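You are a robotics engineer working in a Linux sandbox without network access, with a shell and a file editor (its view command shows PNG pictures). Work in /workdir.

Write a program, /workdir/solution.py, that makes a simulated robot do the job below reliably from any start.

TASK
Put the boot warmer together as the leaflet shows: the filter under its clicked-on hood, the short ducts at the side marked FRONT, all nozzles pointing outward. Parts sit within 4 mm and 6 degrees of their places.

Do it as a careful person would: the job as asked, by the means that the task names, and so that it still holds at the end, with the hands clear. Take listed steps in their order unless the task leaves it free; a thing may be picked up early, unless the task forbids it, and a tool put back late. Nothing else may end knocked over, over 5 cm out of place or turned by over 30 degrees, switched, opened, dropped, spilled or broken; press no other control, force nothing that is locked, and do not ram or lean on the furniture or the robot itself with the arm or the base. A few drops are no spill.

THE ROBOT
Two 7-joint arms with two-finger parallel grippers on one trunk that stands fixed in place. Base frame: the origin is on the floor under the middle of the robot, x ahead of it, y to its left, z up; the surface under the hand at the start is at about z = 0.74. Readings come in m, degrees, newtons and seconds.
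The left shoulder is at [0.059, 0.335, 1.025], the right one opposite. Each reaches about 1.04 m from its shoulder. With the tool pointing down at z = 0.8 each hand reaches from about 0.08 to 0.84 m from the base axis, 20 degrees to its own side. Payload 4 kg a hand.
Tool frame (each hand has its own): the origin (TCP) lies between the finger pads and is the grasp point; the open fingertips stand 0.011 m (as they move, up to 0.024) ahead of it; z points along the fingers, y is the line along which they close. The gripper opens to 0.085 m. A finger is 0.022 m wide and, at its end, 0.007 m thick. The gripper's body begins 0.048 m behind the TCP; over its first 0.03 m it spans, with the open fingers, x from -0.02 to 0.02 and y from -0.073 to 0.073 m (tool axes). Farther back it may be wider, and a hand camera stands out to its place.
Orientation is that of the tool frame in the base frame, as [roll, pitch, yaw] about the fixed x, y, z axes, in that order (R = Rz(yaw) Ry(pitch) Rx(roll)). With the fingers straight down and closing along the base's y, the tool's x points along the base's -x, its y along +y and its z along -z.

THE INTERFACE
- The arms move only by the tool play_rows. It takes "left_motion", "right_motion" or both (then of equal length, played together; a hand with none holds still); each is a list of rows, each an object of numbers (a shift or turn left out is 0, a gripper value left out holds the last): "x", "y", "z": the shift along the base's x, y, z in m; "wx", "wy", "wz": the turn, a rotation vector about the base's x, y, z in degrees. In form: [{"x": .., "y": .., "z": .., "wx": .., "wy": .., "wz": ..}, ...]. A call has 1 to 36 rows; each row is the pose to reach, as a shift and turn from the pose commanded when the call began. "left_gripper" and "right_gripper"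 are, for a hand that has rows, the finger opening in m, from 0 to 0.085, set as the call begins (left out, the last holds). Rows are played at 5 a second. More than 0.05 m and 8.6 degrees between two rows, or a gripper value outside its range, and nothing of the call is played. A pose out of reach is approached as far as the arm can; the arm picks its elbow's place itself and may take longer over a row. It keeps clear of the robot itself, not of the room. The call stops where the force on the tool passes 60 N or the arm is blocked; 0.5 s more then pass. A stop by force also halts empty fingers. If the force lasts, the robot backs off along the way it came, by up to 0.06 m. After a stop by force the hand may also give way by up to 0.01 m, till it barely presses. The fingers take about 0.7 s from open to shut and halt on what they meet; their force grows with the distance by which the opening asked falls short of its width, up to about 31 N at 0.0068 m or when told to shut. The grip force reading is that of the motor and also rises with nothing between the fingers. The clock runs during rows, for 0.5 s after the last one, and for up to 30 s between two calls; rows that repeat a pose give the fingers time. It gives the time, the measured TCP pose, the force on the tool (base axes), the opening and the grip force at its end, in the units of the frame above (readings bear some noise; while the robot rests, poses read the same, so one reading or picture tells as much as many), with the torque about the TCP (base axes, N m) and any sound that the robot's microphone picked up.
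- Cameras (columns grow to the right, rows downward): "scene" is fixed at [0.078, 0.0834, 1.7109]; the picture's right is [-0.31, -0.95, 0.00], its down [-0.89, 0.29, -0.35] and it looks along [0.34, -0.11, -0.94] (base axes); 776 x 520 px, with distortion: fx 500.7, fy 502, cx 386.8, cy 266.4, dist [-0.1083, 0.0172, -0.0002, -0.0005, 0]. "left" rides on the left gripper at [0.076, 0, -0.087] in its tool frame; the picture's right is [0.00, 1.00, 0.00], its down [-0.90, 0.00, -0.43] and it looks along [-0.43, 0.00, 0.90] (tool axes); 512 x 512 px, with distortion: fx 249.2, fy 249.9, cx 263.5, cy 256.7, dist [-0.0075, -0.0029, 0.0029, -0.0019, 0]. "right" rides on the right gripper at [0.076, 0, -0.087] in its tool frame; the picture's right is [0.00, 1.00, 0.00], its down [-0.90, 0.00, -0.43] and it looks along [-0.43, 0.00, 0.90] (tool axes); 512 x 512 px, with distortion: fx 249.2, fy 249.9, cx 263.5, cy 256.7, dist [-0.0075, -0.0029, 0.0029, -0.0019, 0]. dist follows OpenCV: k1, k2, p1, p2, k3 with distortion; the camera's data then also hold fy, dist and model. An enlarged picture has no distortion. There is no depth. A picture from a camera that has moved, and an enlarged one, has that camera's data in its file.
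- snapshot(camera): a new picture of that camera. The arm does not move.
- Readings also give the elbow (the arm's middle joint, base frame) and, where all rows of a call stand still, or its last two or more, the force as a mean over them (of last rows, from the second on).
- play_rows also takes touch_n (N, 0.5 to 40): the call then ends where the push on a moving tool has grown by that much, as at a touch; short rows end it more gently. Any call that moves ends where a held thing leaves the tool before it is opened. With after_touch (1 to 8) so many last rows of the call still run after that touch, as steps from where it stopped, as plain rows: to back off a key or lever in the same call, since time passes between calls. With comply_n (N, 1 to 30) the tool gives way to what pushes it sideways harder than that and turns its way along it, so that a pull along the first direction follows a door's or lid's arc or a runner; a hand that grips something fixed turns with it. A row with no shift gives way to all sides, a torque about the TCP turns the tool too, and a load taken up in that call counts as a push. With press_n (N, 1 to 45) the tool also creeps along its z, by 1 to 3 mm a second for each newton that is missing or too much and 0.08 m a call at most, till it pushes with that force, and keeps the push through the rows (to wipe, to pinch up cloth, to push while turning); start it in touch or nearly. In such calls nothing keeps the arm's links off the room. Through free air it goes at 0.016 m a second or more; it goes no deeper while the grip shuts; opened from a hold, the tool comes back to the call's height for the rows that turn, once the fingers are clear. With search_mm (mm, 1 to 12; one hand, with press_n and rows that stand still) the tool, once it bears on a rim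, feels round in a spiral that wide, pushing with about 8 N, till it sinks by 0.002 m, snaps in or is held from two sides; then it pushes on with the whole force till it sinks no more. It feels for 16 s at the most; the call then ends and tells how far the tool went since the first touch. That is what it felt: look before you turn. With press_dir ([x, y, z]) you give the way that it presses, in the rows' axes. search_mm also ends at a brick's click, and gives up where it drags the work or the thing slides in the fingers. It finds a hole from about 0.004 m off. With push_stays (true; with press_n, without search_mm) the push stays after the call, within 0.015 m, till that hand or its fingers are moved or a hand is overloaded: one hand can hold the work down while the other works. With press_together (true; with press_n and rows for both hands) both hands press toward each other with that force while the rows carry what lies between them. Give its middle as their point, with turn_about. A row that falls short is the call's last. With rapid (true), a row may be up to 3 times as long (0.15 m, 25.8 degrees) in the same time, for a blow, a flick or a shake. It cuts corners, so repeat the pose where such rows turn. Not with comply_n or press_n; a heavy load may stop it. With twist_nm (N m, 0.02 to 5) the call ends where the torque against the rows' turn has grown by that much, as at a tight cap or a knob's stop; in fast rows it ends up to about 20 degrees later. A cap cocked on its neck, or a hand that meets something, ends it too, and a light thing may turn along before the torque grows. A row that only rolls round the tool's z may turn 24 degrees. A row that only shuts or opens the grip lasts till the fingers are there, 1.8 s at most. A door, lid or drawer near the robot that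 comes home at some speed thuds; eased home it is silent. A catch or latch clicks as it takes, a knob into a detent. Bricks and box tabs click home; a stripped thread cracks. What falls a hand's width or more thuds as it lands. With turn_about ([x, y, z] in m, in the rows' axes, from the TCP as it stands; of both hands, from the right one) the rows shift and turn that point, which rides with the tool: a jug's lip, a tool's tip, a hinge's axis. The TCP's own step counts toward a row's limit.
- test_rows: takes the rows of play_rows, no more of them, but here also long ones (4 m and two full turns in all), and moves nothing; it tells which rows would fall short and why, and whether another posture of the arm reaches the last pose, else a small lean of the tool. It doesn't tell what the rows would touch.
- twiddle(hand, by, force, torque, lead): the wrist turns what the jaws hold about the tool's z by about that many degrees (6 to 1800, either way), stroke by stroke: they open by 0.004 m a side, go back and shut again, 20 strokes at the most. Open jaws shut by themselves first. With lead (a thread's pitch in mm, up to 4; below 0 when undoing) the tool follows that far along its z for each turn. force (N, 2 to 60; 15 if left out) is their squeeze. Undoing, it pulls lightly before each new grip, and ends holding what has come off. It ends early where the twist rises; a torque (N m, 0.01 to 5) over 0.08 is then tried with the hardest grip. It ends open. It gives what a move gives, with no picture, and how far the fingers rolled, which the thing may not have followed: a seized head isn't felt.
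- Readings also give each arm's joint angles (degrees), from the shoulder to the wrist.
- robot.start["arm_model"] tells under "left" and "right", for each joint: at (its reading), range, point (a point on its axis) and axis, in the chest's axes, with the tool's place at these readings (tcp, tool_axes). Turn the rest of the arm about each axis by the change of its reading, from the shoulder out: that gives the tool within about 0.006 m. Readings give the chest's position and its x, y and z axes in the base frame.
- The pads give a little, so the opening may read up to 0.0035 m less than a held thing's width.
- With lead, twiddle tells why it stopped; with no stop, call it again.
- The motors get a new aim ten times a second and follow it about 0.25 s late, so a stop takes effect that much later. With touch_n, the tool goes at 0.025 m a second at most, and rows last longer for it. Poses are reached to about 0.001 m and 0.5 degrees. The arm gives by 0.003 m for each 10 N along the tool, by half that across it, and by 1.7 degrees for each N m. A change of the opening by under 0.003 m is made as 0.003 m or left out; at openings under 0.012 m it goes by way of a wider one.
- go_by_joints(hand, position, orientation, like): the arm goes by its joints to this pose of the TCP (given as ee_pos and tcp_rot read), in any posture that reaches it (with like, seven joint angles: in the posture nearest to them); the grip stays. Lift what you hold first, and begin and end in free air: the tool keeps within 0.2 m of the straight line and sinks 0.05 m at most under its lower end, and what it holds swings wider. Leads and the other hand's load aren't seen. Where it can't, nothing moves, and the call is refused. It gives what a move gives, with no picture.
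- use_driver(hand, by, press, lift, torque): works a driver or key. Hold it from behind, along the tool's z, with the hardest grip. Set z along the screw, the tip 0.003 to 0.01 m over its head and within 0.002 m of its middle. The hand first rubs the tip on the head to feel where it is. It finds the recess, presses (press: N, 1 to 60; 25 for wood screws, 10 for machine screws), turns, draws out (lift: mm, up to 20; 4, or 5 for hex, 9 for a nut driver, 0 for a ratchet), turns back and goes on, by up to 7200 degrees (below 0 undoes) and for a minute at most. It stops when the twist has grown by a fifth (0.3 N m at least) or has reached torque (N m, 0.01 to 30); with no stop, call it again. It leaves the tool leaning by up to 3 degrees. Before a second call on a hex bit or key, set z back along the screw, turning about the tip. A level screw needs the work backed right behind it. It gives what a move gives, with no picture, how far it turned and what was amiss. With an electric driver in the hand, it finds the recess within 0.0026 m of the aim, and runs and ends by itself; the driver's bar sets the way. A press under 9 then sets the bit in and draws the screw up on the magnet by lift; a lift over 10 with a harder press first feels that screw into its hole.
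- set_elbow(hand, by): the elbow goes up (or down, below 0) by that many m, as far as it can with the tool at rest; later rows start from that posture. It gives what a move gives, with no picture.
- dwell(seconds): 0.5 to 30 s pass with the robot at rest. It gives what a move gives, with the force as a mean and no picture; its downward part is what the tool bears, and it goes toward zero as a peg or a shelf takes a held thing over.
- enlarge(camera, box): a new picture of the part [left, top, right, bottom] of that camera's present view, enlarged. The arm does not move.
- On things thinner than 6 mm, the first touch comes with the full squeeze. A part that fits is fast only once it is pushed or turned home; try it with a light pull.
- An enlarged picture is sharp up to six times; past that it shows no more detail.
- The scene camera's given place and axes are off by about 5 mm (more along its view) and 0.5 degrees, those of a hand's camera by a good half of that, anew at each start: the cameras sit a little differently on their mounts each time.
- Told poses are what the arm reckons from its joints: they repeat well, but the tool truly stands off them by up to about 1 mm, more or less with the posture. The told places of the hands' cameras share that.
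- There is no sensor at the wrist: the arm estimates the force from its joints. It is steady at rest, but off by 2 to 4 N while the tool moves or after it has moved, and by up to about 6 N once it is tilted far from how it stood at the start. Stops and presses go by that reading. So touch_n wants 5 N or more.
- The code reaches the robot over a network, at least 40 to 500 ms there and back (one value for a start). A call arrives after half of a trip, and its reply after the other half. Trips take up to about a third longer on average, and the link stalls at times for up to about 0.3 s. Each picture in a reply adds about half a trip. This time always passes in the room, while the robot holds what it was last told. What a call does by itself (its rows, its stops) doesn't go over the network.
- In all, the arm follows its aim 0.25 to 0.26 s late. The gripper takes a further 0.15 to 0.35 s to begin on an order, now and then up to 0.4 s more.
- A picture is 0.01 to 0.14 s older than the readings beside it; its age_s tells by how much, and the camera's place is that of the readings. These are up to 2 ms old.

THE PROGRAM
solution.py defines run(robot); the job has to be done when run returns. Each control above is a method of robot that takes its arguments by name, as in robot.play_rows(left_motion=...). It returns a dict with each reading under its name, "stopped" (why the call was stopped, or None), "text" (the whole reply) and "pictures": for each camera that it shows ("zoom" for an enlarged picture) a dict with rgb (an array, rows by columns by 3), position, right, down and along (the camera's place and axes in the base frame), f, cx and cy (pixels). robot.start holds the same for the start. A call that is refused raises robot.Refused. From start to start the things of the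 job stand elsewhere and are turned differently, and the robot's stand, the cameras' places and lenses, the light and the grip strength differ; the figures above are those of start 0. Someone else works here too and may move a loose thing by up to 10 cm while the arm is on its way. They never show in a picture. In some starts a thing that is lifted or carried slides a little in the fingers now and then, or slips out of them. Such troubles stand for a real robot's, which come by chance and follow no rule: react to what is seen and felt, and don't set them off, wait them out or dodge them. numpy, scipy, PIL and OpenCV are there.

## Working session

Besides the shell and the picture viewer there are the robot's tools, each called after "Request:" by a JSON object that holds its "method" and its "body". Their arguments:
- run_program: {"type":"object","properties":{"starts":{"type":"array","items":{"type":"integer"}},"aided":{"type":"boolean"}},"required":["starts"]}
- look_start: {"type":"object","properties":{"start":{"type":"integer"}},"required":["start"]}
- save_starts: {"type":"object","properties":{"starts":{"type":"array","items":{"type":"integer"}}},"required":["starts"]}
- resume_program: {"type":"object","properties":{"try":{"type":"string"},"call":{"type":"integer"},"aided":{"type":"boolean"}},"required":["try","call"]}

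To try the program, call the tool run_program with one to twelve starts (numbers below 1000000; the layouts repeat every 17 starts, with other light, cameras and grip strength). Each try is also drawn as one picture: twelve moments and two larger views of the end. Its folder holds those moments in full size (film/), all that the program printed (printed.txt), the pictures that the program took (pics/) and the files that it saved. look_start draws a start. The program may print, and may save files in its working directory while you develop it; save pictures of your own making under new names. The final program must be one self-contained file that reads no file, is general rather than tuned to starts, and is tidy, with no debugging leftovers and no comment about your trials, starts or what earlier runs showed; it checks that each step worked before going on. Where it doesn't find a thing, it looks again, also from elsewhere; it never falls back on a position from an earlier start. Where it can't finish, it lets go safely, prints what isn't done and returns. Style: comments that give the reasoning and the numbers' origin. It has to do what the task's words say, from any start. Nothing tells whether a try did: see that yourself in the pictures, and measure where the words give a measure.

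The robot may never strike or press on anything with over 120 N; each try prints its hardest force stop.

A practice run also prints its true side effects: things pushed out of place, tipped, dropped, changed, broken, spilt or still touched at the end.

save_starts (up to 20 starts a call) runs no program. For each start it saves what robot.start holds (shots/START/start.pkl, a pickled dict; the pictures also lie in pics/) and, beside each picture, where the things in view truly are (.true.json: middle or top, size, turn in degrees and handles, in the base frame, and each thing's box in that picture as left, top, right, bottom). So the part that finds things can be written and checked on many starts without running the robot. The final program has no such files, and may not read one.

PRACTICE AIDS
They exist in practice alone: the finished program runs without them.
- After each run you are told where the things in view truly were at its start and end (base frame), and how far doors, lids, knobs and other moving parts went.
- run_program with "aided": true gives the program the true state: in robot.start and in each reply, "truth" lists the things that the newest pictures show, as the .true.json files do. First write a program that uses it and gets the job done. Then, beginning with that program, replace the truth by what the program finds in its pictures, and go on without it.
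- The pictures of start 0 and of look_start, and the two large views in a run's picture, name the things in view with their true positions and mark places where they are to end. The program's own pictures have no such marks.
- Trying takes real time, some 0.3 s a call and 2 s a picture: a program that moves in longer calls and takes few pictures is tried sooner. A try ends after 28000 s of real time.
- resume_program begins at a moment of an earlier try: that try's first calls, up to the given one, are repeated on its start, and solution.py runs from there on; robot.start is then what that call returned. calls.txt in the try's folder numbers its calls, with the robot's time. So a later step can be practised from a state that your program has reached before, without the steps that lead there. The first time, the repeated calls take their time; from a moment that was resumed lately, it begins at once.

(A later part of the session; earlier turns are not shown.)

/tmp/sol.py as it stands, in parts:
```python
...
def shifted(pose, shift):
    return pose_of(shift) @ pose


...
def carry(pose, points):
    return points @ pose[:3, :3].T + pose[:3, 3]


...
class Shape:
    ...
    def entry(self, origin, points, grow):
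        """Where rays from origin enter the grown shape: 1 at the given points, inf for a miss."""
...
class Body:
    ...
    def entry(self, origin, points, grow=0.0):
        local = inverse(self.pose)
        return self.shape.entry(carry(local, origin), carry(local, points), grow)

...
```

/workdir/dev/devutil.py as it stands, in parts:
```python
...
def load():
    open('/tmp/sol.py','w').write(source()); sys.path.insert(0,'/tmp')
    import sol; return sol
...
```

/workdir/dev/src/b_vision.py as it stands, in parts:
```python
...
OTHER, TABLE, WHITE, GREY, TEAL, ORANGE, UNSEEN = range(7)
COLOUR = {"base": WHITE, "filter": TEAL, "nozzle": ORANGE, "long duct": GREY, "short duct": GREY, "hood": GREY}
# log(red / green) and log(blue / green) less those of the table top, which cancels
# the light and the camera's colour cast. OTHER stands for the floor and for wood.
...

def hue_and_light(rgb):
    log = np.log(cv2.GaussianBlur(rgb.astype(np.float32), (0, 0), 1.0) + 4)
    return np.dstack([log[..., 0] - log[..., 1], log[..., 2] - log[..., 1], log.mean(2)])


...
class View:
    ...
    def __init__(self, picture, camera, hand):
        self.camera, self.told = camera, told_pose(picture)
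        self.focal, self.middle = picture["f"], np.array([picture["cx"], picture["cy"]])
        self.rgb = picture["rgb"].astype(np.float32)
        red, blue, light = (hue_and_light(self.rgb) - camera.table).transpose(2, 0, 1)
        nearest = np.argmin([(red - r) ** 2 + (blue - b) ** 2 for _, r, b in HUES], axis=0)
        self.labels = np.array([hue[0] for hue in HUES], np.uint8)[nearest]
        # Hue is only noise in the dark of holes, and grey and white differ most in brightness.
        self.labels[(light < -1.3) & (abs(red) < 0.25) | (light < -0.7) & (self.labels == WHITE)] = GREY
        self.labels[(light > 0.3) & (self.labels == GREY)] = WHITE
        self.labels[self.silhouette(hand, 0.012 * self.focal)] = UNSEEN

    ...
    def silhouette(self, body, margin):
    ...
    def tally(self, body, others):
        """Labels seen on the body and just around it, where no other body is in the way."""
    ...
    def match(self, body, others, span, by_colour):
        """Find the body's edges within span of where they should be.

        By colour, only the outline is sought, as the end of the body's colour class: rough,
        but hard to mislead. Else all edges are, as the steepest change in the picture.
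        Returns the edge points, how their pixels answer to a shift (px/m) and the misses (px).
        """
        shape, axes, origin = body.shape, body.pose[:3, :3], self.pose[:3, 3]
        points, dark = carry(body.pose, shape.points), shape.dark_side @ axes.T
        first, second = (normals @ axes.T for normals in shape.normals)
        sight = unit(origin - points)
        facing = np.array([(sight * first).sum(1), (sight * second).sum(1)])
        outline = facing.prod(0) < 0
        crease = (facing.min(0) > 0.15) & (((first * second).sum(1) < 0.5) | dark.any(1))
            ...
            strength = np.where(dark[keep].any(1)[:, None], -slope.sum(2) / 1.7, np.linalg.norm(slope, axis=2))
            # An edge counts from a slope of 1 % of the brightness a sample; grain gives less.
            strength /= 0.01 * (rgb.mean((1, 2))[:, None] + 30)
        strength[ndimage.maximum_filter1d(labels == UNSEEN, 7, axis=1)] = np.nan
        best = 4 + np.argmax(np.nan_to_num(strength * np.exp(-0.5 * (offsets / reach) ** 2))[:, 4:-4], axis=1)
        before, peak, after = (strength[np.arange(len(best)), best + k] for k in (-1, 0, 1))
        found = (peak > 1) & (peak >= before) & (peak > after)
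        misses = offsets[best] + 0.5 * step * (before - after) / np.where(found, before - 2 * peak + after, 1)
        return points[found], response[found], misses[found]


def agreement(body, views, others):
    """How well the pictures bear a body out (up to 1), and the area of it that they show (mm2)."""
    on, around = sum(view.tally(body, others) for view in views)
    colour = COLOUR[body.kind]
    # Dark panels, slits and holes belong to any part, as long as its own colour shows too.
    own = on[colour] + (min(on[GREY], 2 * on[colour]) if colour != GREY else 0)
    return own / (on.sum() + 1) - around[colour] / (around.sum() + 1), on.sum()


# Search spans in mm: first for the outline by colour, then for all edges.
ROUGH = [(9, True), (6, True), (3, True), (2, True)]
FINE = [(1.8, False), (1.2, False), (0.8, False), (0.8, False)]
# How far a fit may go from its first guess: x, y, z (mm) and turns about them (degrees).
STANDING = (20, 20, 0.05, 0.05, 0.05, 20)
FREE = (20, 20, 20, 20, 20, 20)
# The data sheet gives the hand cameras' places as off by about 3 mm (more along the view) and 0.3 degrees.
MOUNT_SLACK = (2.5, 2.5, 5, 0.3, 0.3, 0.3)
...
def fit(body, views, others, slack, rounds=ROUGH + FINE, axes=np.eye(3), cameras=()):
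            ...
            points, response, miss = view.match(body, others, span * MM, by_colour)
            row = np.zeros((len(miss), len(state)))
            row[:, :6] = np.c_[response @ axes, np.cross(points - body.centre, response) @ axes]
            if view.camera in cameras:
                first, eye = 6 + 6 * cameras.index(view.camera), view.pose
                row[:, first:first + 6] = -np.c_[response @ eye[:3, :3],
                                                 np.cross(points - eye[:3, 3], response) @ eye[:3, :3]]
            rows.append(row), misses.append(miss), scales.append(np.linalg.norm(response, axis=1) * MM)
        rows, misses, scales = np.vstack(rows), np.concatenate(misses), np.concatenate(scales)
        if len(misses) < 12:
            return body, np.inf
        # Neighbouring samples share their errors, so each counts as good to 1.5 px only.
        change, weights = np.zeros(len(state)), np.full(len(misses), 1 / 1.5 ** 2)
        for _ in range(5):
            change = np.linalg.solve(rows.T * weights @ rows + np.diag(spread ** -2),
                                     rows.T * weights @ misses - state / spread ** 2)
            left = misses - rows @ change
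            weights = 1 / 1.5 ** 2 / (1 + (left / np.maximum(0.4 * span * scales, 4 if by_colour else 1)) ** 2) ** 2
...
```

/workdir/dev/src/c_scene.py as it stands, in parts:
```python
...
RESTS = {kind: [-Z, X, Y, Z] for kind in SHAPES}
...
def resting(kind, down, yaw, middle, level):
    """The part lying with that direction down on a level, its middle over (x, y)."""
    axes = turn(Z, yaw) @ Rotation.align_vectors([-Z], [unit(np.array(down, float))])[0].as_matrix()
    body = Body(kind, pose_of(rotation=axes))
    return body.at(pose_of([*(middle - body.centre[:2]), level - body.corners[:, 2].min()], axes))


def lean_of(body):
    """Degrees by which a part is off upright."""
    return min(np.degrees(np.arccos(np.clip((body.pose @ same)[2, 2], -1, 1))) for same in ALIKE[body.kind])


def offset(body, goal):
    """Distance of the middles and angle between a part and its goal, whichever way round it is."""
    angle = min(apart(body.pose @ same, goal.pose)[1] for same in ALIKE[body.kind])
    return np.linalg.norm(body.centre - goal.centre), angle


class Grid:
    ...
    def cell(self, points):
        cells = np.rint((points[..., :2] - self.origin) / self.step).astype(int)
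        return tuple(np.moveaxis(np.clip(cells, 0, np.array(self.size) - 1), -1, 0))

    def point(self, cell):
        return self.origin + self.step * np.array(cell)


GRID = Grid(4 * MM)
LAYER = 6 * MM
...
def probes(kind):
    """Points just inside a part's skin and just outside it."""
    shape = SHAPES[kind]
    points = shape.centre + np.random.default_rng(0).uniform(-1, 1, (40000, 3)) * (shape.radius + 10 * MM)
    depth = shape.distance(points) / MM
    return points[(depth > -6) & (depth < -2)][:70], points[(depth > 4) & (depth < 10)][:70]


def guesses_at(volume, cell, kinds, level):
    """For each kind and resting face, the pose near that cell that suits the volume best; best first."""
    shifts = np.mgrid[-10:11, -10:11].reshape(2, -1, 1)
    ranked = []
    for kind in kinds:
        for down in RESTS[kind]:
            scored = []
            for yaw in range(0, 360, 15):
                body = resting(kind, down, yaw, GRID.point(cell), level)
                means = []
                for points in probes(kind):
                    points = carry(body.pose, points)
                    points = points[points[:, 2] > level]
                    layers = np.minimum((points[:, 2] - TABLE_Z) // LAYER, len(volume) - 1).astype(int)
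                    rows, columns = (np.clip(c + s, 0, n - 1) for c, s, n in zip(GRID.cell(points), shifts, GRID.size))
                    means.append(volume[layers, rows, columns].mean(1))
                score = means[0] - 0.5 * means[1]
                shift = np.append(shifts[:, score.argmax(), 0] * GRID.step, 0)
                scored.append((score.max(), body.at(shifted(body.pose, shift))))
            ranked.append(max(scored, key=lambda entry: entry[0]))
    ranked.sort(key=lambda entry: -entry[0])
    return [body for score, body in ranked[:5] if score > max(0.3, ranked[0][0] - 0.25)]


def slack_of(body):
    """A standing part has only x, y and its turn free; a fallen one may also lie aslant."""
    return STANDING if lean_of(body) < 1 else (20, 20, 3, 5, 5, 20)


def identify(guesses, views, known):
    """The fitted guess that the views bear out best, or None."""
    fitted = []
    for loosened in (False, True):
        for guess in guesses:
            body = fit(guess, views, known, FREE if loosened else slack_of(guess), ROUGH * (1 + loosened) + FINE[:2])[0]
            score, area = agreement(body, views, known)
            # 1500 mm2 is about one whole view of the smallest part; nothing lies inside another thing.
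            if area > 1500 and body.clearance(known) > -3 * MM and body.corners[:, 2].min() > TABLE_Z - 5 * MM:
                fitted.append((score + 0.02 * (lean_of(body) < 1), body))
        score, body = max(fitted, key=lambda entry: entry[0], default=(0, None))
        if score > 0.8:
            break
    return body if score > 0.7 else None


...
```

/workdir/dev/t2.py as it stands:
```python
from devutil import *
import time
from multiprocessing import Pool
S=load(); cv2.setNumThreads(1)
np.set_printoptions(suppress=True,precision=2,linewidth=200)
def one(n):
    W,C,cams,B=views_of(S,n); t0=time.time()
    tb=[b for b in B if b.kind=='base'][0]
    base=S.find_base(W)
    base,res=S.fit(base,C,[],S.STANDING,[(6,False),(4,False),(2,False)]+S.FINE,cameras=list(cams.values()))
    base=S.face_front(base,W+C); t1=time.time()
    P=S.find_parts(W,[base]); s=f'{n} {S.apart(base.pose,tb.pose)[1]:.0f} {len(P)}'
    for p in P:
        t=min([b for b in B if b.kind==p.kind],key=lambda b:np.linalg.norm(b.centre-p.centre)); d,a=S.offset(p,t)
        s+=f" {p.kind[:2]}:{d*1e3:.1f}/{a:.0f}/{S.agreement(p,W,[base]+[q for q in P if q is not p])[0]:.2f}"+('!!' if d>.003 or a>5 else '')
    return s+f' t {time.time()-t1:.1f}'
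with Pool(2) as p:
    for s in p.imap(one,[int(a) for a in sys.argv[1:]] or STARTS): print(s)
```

View /tmp/m.png

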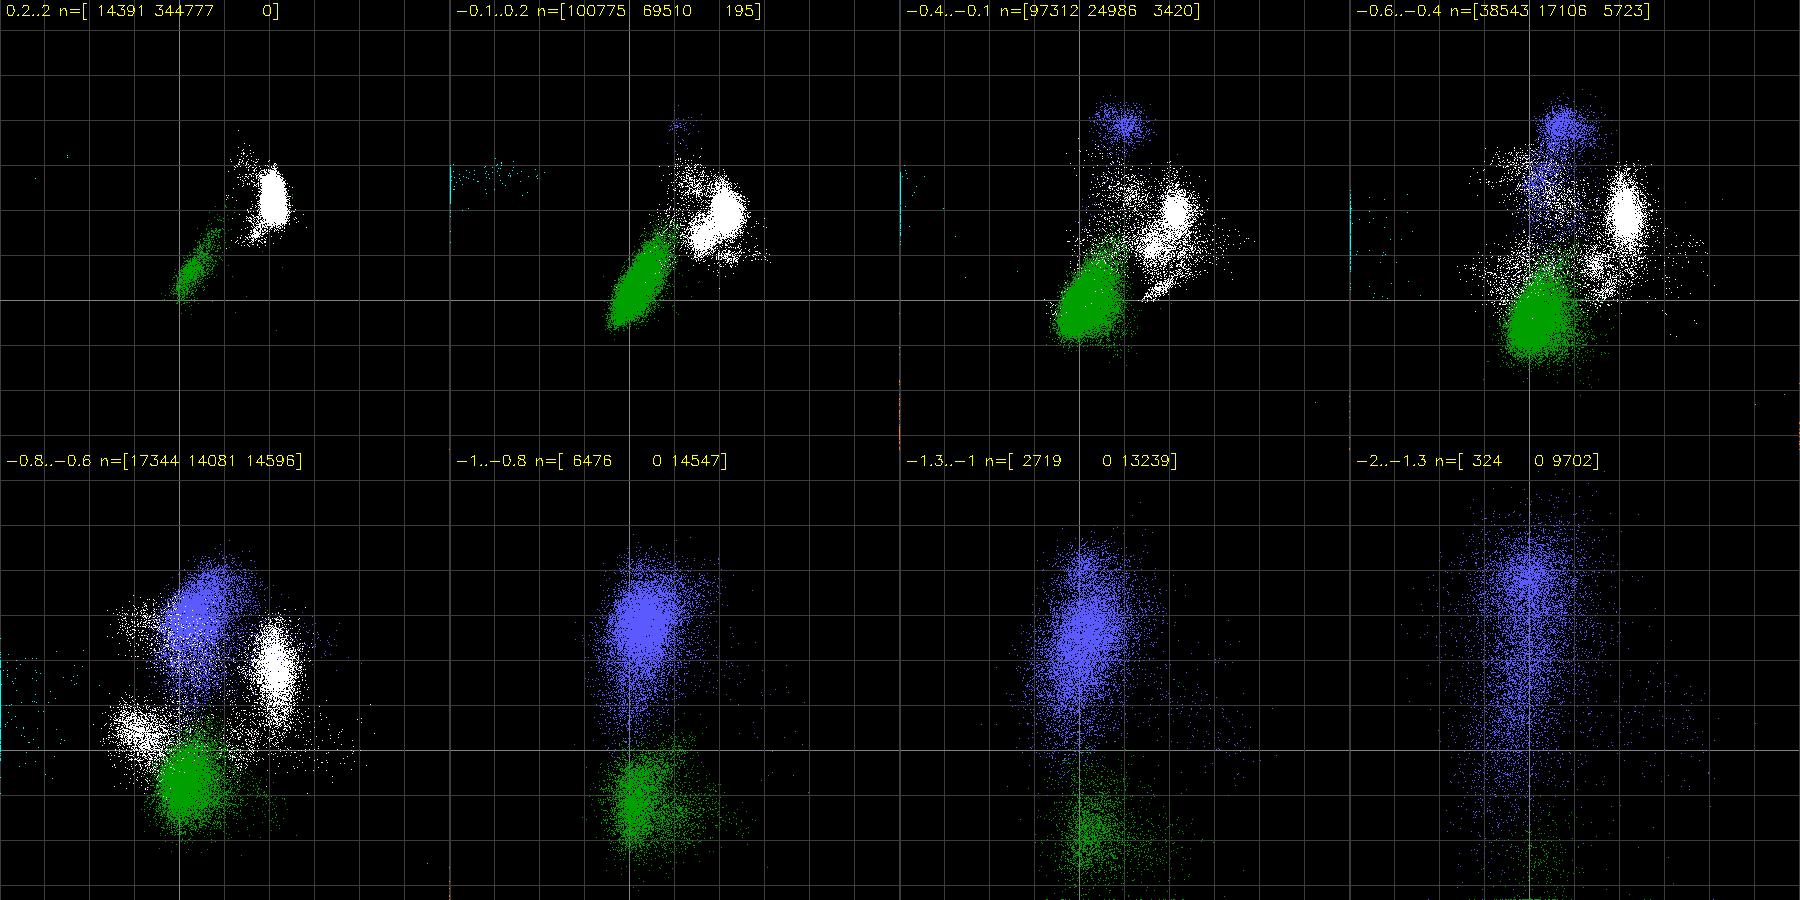

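```bash
cd /workdir/dev && python3 - <<'E'
s=open('src/b_vision.py').read()
a=s.index("# log(red / green)"); b=s.index("def hue_and_light")
s=s[:a].rstrip('\n')+"\n\n\n"+s[b:]
s=s.replace('''def hue_and_light(rgb):
''','''def hue_and_light(rgb):
    """log(red / green), log(blue / green) and the log of the brightness."""
''')
a=s.index("        nearest = np.argmin("); b=s.index("        self.labels[self.silhouette(hand")
s=s[:a]+'''        # Taken relative to the table's, these don't depend on the light or the colour cast. The limits lie
        # midway between the materials' measured values; shade makes the table less blue, and glare more.
        self.labels = np.select([red > 0.4, (red < -0.11) & (light > -1.8),
                                 (blue > 0.16 + 0.15 * light) & ((red < 0.075) | (light < -0.9)),
                                 red < 0.062, blue > red - 0.09],
                                [ORANGE, TEAL, GREY, TABLE, WHITE], OTHER).astype(np.uint8)
'''+s[b:]
s=s.replace("""        return points[found], response[found], misses[found]
""","""        judged = ~np.isnan(strength[:, len(offsets) // 2])
        return points[judged], response[judged], np.where(found, misses, np.nan)[judged]
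""").replace("and the misses (px).","and the misses (px, else nan).")
a=s.index("def agreement"); b=s.index("# Search spans")
s=s[:a]+'''def agreement(body, views, others):
    """How well the pictures bear a body out (up to 1), and the area of it that they show (mm2).

    Half is for its colour filling the outline and ending there, half for its edges being in place.
    """
    on, around = sum(view.tally(body, others) for view in views)
    colour = COLOUR[body.kind]
    # Dark panels, slits and holes belong to any part, as long as its own colour shows too.
    own = on[colour] + (min(on[GREY], 2 * on[colour]) if colour != GREY else 0)
    filling = own / (on.sum() + 1) - around[colour] / (around.sum() + 1)
    _, response, misses = map(np.concatenate, zip(*(view.match(body, others, MM, False) for view in views)))
    in_place = abs(misses) < np.maximum(0.8, 0.6 * MM * np.linalg.norm(response, axis=1))
    return (filling + in_place.sum() / (len(misses) + 5)) / 2, on.sum()


'''+s[b:]
s=s.replace("""        rows, misses, scales = np.vstack(rows), np.concatenate(misses), np.concatenate(scales)
""","""        found = ~np.isnan(np.concatenate(misses))
        rows, misses, scales = (np.concatenate(column)[found] for column in (rows, misses, scales))
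""")
open('src/b_vision.py','w').write(s)
s=open('src/c_scene.py').read()
a=s.index("def guesses_at"); b=s.index("def slack_of")
s=s[:a]+'''def guesses_at(volume, cell, kinds, level):
    """The few resting poses near that cell that suit the volume best and differ clearly."""
    shifts = np.mgrid[-10:11, -10:11].reshape(2, -1, 1)
    ranked = []
    for kind in kinds:
        for down, yaw in itertools.product(RESTS[kind], range(0, 360, 15)):
            body = resting(kind, down, yaw, GRID.point(cell), level)
            means = []
            for points in probes(kind):
                points = carry(body.pose, points)
                points = points[points[:, 2] > level]
                layers = np.minimum((points[:, 2] - TABLE_Z) // LAYER, len(volume) - 1).astype(int)
                rows, columns = (np.clip(c + s, 0, n - 1) for c, s, n in zip(GRID.cell(points), shifts, GRID.size))
                means.append(volume[layers, rows, columns].mean(1))
            # Inside counts for more: seen from above, the volume trails off over and under a part.
            score = means[0] - 0.5 * means[1] + 0.1 * (lean_of(body) < 1)
            ranked.append((score.max(), body.at(shifted(body.pose, [*shifts[:, score.argmax(), 0] * GRID.step, 0]))))
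    ranked.sort(key=lambda entry: -entry[0])
    guesses = []
    for score, body in ranked:
        if len(guesses) == 12 or score < max(0.3, ranked[0][0] - 0.35):
            break
        if all(guess.kind != body.kind or offset(guess, body)[1] > 35 for guess in guesses):
            guesses.append(body)
    return guesses


'''+s[b:]
s=s.replace("if score > 0.8:\n            break\n    return body if score > 0.7","if score > 0.7:\n            break\n    return body if score > 0.6")
s=s.replace("                fitted.append((score + 0.02 * (lean_of(body) < 1), body))\n","                fitted.append((score + 0.02 * (lean_of(body) < 1), body))\n        DBG.append(sorted([(round(float(a),2),b.kind[:2],int(lean_of(b))) for a,b in fitted])[::-1][:4])\n").replace("def slack_of","DBG=[]\ndef slack_of")
open('src/c_scene.py','w').write(s)
E
sed -i "s|    return s+f' t {time.time()-t1:.1f}'|    s+=f' t {time.time()-t1:.1f}'\n    if os.environ.get('V'): s+='\\\\n    '+'\\\\n    '.join(map(str,S.DBG)); S.DBG.clear()\n    return s|" t2.py; OMP_NUM_THREADS=1 python3 t2.py;  V=1 OMP_NUM_THREADS=1 python3 t2.py 108 116
```

```text
102 0 10 no:1.1/1/0.85 no:0.4/1/0.85 no:0.6/0/0.78 no:0.6/0/0.86 fi:1.0/0/0.80 sh:1.0/0/0.79 lo:0.7/0/0.79 sh:0.6/0/0.78 lo:0.5/1/0.81 ho:0.7/0/0.89 t 7.5
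103 0 10 no:0.8/1/0.80 no:1.1/0/0.82 no:1.2/0/0.80 no:0.8/1/0.81 fi:0.1/0/0.78 lo:0.6/4/0.76 sh:1.0/0/0.79 lo:1.2/0/0.79 ho:0.6/179/0.89!! sh:0.5/6/0.65!! t 8.1
105 0 10 no:0.9/0/0.77 no:2.1/1/0.80 no:1.4/0/0.80 no:1.7/0/0.76 fi:1.3/1/0.75 lo:1.2/0/0.73 sh:1.5/2/0.73 lo:1.6/4/0.75 sh:2.2/1/0.75 ho:1.2/0/0.83 t 9.5
106 0 10 no:0.5/0/0.82 no:0.4/0/0.84 no:0.8/0/0.82 no:0.7/1/0.78 fi:1.0/0/0.75 sh:0.8/2/0.75 lo:1.1/0/0.78 sh:0.3/0/0.75 lo:0.5/0/0.79 ho:0.9/0/0.83 t 9.1
107 0 10 no:1.3/0/0.80 no:0.2/0/0.77 no:1.0/0/0.79 no:1.8/0/0.79 fi:0.6/0/0.77 lo:0.8/0/0.73 sh:1.3/1/0.75 lo:0.8/2/0.75 sh:1.5/2/0.68 ho:0.8/0/0.81 t 10.5
108 0 10 no:0.9/0/0.83 no:1.4/1/0.81 no:1.1/0/0.84 no:0.3/0/0.80 fi:0.7/0/0.77 sh:0.9/6/0.67!! lo:0.9/1/0.79 sh:0.7/2/0.75 lo:0.6/1/0.76 ho:0.6/0/0.81 t 11.1
109 0 10 no:0.8/0/0.84 no:0.7/0/0.82 no:1.1/1/0.84 no:0.5/1/0.80 fi:0.9/0/0.80 sh:0.6/2/0.74 lo:0.6/0/0.80 sh:0.2/0/0.75 lo:1.4/1/0.78 ho:0.6/0/0.88 t 7.2
110 0 10 no:0.9/0/0.84 no:0.8/0/0.80 no:1.0/1/0.85 no:0.4/0/0.80 fi:1.1/1/0.80 sh:0.8/1/0.71 lo:0.7/0/0.76 sh:0.7/2/0.70 lo:1.5/5/0.73 ho:1.1/1/0.81 t 6.9
111 0 10 no:0.5/1/0.83 no:1.8/0/0.81 no:0.6/0/0.84 no:1.4/1/0.87 fi:0.5/1/0.81 lo:0.8/0/0.77 lo:0.7/2/0.77 sh:0.3/0/0.75 ho:0.8/0/0.87 sh:1.1/2/0.76 t 5.9
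113 0 10 no:0.7/1/0.81 no:1.1/1/0.81 no:0.3/0/0.81 no:1.5/1/0.82 fi:0.6/0/0.81 lo:1.0/0/0.75 lo:1.1/2/0.78 ho:0.9/1/0.84 sh:0.7/0/0.78 sh:0.8/1/0.73 t 5.7
116 0 10 no:0.9/1/0.80 no:1.0/0/0.74 no:1.0/0/0.80 no:0.8/0/0.79 fi:0.2/1/0.78 sh:0.9/0/0.71 lo:0.7/1/0.76 lo:1.1/4/0.74 ho:0.5/0/0.86 sh:2.0/1/0.71 t 22.1
117 0 10 no:0.7/1/0.87 no:1.2/0/0.82 no:0.9/0/0.86 no:1.1/0/0.85 fi:0.4/0/0.81 sh:1.2/0/0.79 lo:1.1/1/0.82 lo:1.1/0/0.79 sh:0.4/3/0.71 ho:0.6/0/0.92 t 6.0
108 0 10 no:0.9/0/0.83 no:1.4/1/0.81 no:1.1/0/0.84 no:0.3/0/0.80 fi:0.7/0/0.77 sh:0.9/6/0.67!! lo:0.9/1/0.79 sh:0.7/2/0.75 lo:0.6/1/0.76 ho:0.6/0/0.81 t 9.1
    [(0.85, 'no', 0), (0.48, 'no', 173), (0.45, 'no', 0), (0.41, 'no', 0)]
    [(0.81, 'no', 0), (0.46, 'no', 0), (0.43, 'no', 0), (0.38, 'no', 0)]
    [(0.86, 'no', 0), (0.46, 'no', 0), (0.4, 'no', 0), (0.38, 'no', 0)]
    [(0.82, 'no', 0), (0.46, 'no', 0), (0.42, 'no', 0), (0.37, 'no', 0)]
    [(0.79, 'fi', 0)]
    [(0.61, 'sh', 0), (0.46, 'sh', 0), (0.44, 'sh', 0), (0.41, 'ho', 90)]
    [(0.61, 'sh', 0), (0.46, 'sh', 0), (0.44, 'sh', 0), (0.41, 'ho', 90)]
    [(0.81, 'lo', 0), (0.61, 'lo', 0), (0.55, 'sh', 0), (0.52, 'sh', 178)]
    [(0.72, 'sh', 0), (0.72, 'sh', 0), (0.69, 'sh', 175), (0.62, 'sh', 175)]
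    [(0.78, 'lo', 0), (0.77, 'lo', 0), (0.7, 'lo', 178), (0.47, 'lo', 172)]
    [(0.46, 'ho', 179), (0.46, 'ho', 89), (0.41, 'ho', 0), (0.35, 'ho', 178)]
    [(0.46, 'ho', 179), (0.46, 'ho', 89), (0.41, 'ho', 0), (0.38, 'ho', 165)]
    [(0.31, 'ho', 179), (0.28, 'ho', 93), (0.28, 'ho', 0), (0.28, 'ho', 0)]
    [(0.31, 'ho', 179), (0.28, 'ho', 93), (0.28, 'ho', 0), (0.28, 'ho', 0)]
    [(0.83, 'ho', 0)]
116 0 10 no:0.9/1/0.80 no:1.0/0/0.74 no:1.0/0/0.80 no:0.8/0/0.79 fi:0.2/1/0.78 sh:0.9/0/0.71 lo:0.7/1/0.76 lo:1.1/4/0.74 ho:0.5/0/0.86 sh:2.0/1/0.71 t 22.6
    [(0.82, 'no', 0), (0.42, 'no', 0)]
    [(0.76, 'no', 0), (0.46, 'no', 0)]
    [(0.82, 'no', 0), (0.49, 'no', 0), (0.35, 'no', 0), (0.34, 'no', 0)]
    [(0.81, 'no', 0), (0.45, 'no', 0), (0.43, 'no', 0), (0.41, 'no', 0)]
    [(0.8, 'fi', 0)]
    [(0.73, 'sh', 0), (0.73, 'sh', 0), (0.7, 'sh', 173), (0.7, 'sh', 173)]
    [(0.78, 'lo', 0), (0.69, 'lo', 179), (0.69, 'lo', 179), (0.56, 'lo', 0)]
    [(0.73, 'lo', 0), (0.63, 'lo', 175), (0.55, 'sh', 0), (0.55, 'sh', 0)]
    [(0.88, 'ho', 0), (0.83, 'ho', 178), (0.71, 'ho', 87), (0.68, 'ho', 92)]
    [(0.32, 'sh', 86), (0.26, 'sh', 91), (0.26, 'sh', 89), (0.24, 'sh', 90)]
    [(0.32, 'sh', 86), (0.27, 'sh', 83), (0.26, 'sh', 91), (0.26, 'sh', 89)]
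    [(0.39, 'sh', 175), (0.37, 'sh', 92), (0.37, 'sh', 0), (0.36, 'sh', 0)]
    [(0.39, 'sh', 175), (0.37, 'sh', 92), (0.37, 'sh', 90), (0.37, 'sh', 0)]
    [(0.29, 'sh', 94), (0.29, 'sh', 90), (0.28, 'sh', 94), (0.28, 'sh', 85)]
    [(0.31, 'sh', 89), (0.29, 'sh', 94), (0.29, 'sh', 90), (0.28, 'sh', 94)]
    []
    []
    [(0.26, 'sh', 90), (0.26, 'sh', 0), (0.25, 'sh', 177), (0.25, 'sh', 90)]
    [(0.26, 'sh', 90), (0.26, 'sh', 0), (0.25, 'sh', 177), (0.25, 'sh', 90)]
    [(0.32, 'sh', 176), (0.3, 'sh', 89), (0.3, 'sh', 0), (0.29, 'sh', 89)]
    [(0.32, 'sh', 176), (0.3, 'sh', 89), (0.3, 'sh', 0), (0.29, 'sh', 174)]
    [(0.3, 'sh', 89), (0.29, 'sh', 89), (0.28, 'sh', 0), (0.28, 'sh', 0)]
    [(0.3, 'sh', 89), (0.3, 'sh', 88), (0.3, 'sh', 9), (0.29, 'sh', 89)]
    [(0.39, 'sh', 175), (0.37, 'sh', 0), (0.36, 'sh', 87), (0.33, 'sh', 86)]
    [(0.39, 'sh', 175), (0.37, 'sh', 90), (0.37, 'sh', 0), (0.36, 'sh', 87)]
    [(0.39, 'sh', 175), (0.37, 'sh', 0), (0.36, 'sh', 87), (0.33, 'sh', 86)]
    [(0.39, 'sh', 175), (0.37, 'sh', 90), (0.37, 'sh', 0), (0.36, 'sh', 87)]
    [(0.32, 'sh', 176), (0.3, 'sh', 89), (0.3, 'sh', 0), (0.29, 'sh', 89)]
    [(0.32, 'sh', 176), (0.3, 'sh', 89), (0.3, 'sh', 0), (0.29, 'sh', 174)]
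    [(0.27, 'sh', 93), (0.26, 'sh', 91), (0.26, 'sh', 0), (0.23, 'sh', 0)]
    [(0.35, 'sh', 75), (0.27, 'sh', 93), (0.26, 'sh', 91), (0.26, 'sh', 0)]
    [(0.32, 'sh', 88), (0.28, 'sh', 88), (0.24, 'sh', 86), (0.23, 'sh', 0)]
    [(0.32, 'sh', 88), (0.28, 'sh', 88), (0.24, 'sh', 86), (0.23, 'sh', 0)]
    []
    []
    [(0.39, 'sh', 175), (0.37, 'sh', 0), (0.36, 'sh', 87), (0.33, 'sh', 86)]
    [(0.39, 'sh', 175), (0.37, 'sh', 90), (0.37, 'sh', 0), (0.36, 'sh', 87)]
    [(0.28, 'sh', 0), (0.27, 'sh', 93), (0.26, 'sh', 91), (0.26, 'sh', 0)]
    [(0.32, 'sh', 66), (0.28, 'sh', 0), (0.27, 'sh', 93), (0.26, 'sh', 91)]
    [(0.32, 'sh', 0), (0.31, 'sh', 85), (0.28, 'sh', 89), (0.27, 'sh', 91)]
    [(0.32, 'sh', 0), (0.31, 'sh', 85), (0.28, 'sh', 89), (0.28, 'sh', 15)]
    [(0.73, 'sh', 0), (0.63, 'sh', 171), (0.6, 'sh', 0), (0.59, 'sh', 163)]
```

```bash
cd /workdir/dev && ls -la src && sed -n '/^def slack_of/,/^def find_parts/p' src/c_scene.py && grep -rn "test_rows\|would" ../runs/*/printed.txt | head -5; cat ../runs/006_start2/calls.txt | head -20; ls ../runs/006_start2 ../runs/005_start2/pics | head -40
```

```text
total 48
drwxr-xr-x 2 agent agent  4096 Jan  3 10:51 .
drwxr-xr-x 3 agent agent  4096 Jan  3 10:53 ..
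-rw-r--r-- 1 agent agent 10160 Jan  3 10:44 a_shapes.py
-rw-r--r-- 1 agent agent 13062 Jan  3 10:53 b_vision.py
-rw-r--r-- 1 agent agent 11121 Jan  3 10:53 c_scene.py
def slack_of(body):
    """A standing part has only x, y and its turn free; a fallen one may also lie aslant."""
    return STANDING if lean_of(body) < 1 else (20, 20, 3, 5, 5, 20)


def identify(guesses, views, known):
    """The fitted guess that the views bear out best, or None."""
    fitted = []
    for loosened in (False, True):
        for guess in guesses:
            body = fit(guess, views, known, FREE if loosened else slack_of(guess), ROUGH * (1 + loosened) + FINE[:2])[0]
            score, area = agreement(body, views, known)
            # 1500 mm2 is about one whole view of the smallest part; nothing lies inside another thing.
            if area > 1500 and body.clearance(known) > -3 * MM and body.corners[:, 2].min() > TABLE_Z - 5 * MM:
                fitted.append((score + 0.02 * (lean_of(body) < 1), body))
        DBG.append(sorted([(round(float(a),2),b.kind[:2],int(lean_of(b))) for a,b in fitted])[::-1][:4])
        score, body = max(fitted, key=lambda entry: entry[0], default=(0, None))
        if score > 0.7:
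            break
    return body if score > 0.6 else None


def find_parts(views, known):
1 2.6 s play_rows
2 3.9 s play_rows
3 4.9 s play_rows
4 6.4 s play_rows
5 7.5 s play_rows
6 8.6 s play_rows
7 10.0 s play_rows
8 11.3 s play_rows
9 12.4 s play_rows
10 13.9 s play_rows
11 15.2 s play_rows
12 16.2 s play_rows
13 17.7 s play_rows
14 18.8 s play_rows
15 19.9 s play_rows
16 21.0 s play_rows
17 22.0 s play_rows
18 23.1 s play_rows
19 24.2 s play_rows
20 25.1 s play_rows
../runs/005_start2/pics:
000_left.json
000_left.png
000_right.json
000_right.png
000_scene.json
000_scene.png
018_right.json
018_right.png
019_zoom.json
019_zoom.png
020_left.json
020_left.png
021_zoom.json
021_zoom.png
026_left.json
026_left.png
027_zoom.json
027_zoom.png
035_scene.json
035_scene.png
050_right.json
050_right.png
051_zoom.json
051_zoom.png
052_left.json
052_left.png
053_zoom.json
053_zoom.png
055_right.json
055_right.png
056_zoom.json
056_zoom.png
062_left.json
062_left.png
063_zoom.json
063_zoom.png
074_scene.json
074_scene.png
089_right.json
```

```bash
cd /workdir/dev && python3 - <<'E'
import pickle
for r in ('003','004','005','006'):
    L=pickle.load(open(f'../runs/{r}_start2/log.pkl','rb'))
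    print(r,[(i,l['tag'],l['hand'][0]) for i,l in enumerate(L)])
E
tail -c 2500 ../runs/006_start2/printed.txt
```

```text
003 [(0, 'noz', 'r'), (1, 'noz', 'r'), (2, 'noz', 'r'), (3, 'hood', 'r'), (4, 'hood', 'r'), (5, 'hood', 'r'), (6, 'filter', 'r'), (7, 'filter', 'r'), (8, 'filter', 'r'), (9, 'short', 'r'), (10, 'short', 'r'), (11, 'short', 'r'), (12, 'long', 'r'), (13, 'long', 'r'), (14, 'long', 'r')]
 0.014 32.5 120.8 stopped in row 2 (left hand): the force on the tool changed by as much as was asked; the commanded pose now lies on the row's line, as far along as the tool got ["stopped in row 2 (left hand): the force on the tool changed by as much as was asked; the commanded pose now lies on the row's line, as far along as the tool got"]
search 64.2 [0.5261, 0.0609, 0.8228] [-179.2, 0.0, 169.3] F [-3.0, 0.0, 7.5] gap 0.014 32.6 122.6 None ['the left tool went since the first touch: [-0.0027, 0.0011, -0.0002]']
open 65.9 [0.526, 0.0609, 0.8228] [-179.2, 0.0, 169.4] F [-2.0, -0.3, -0.7] gap 0.0288 0.1 122.6 None []
   truth [([0.526, 0.06, 0.787], 80.0, 0, [0.762, 0.812]), ([0.379, 0.005, 0.75], 18.0, 0, [0.74, 0.761])]
at 82.3 [0.3786, 0.0048, 0.768] [-179.9, -0.1, 108.4] F [-1.8, -0.7, -0.5] gap 0.0467 0.0 -154.6 None []
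shut 83.8 [0.3795, 0.0047, 0.7695] [-179.8, 0.3, 107.8] F [-1.7, -0.8, -0.3] gap 0.0248 33.3 -153.9 None []
up 85.9 [0.3782, 0.0052, 1.0201] [179.9, 0.0, 107.8] F [-1.5, -0.6, -0.6] gap 0.0248 32.6 -153.8 None []
touch 124.3 [0.5284, 0.0597, 0.8266] [-180.0, -0.2, 170.8] F [-1.4, -0.2, 0.7] gap 0.0248 33.3 122.9 stopped in row 1 (left hand): the force on the tool changed by as much as was asked; the commanded pose now lies on the row's line, as far along as the tool got ["stopped in row 1 (left hand): the force on the tool changed by as much as was asked; the commanded pose now lies on the row's line, as far along as the tool got"]
   truth [([0.528, 0.059, 0.808], 81.0, 0, [0.797, 0.818])]
press 6 126.5 [0.5285, 0.0593, 0.8265] [180.0, 0.0, 170.8] F [-1.0, 0.2, 5.2] gap 0.0248 32.3 122.7 None []
[]
press 10 128.3 [0.5284, 0.059, 0.8253] [180.0, 0.0, 170.7] F [-2.8, -0.2, 8.5] gap 0.0248 32.3 122.8 None []
[]
press 15 130.2 [0.5284, 0.0589, 0.8252] [-179.9, 0.2, 170.7] F [-1.9, 0.2, 13.6] gap 0.0248 33.2 122.7 None []
[]
press 20 132.1 [0.5284, 0.0589, 0.8251] [180.0, 0.2, 170.8] F [-3.5, 2.8, 20.5] gap 0.0248 33.1 122.7 None []
[]
press 30 134.0 [0.5284, 0.0589, 0.8251] [180.0, 0.2, 170.8] F [-5.5, 4.4, 29.3] gap 0.0248 32.9 122.7 None []
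[]
press 40 135.9 [0.5295, 0.0585, 0.8198] [-179.9, 0.4, 170.8] F [-6.1, 5.1, 34.5] gap 0.0248 32.9 122.3 None []
[]
   truth [([0.529, 0.058, 0.806], 81.0, 0, [0.796, 0.817])]
pull 137.6 [0.5296, 0.0585, 0.8198] [-179.9, 0.3, 170.8] F [-4.3, 4.7, 29.5] gap 0.0248 32.7 122.5 None []
   truth [([0.529, 0.058, 0.806], 81.0, 0, [0.796, 0.817])]
   truth [([0.526, 0.06, 0.807], 81.0, 0, [0.796, 0.817])]Traceback (most recent call last):
  File "<stdin>", line 4, in <module>
KeyError: 'hand'
```

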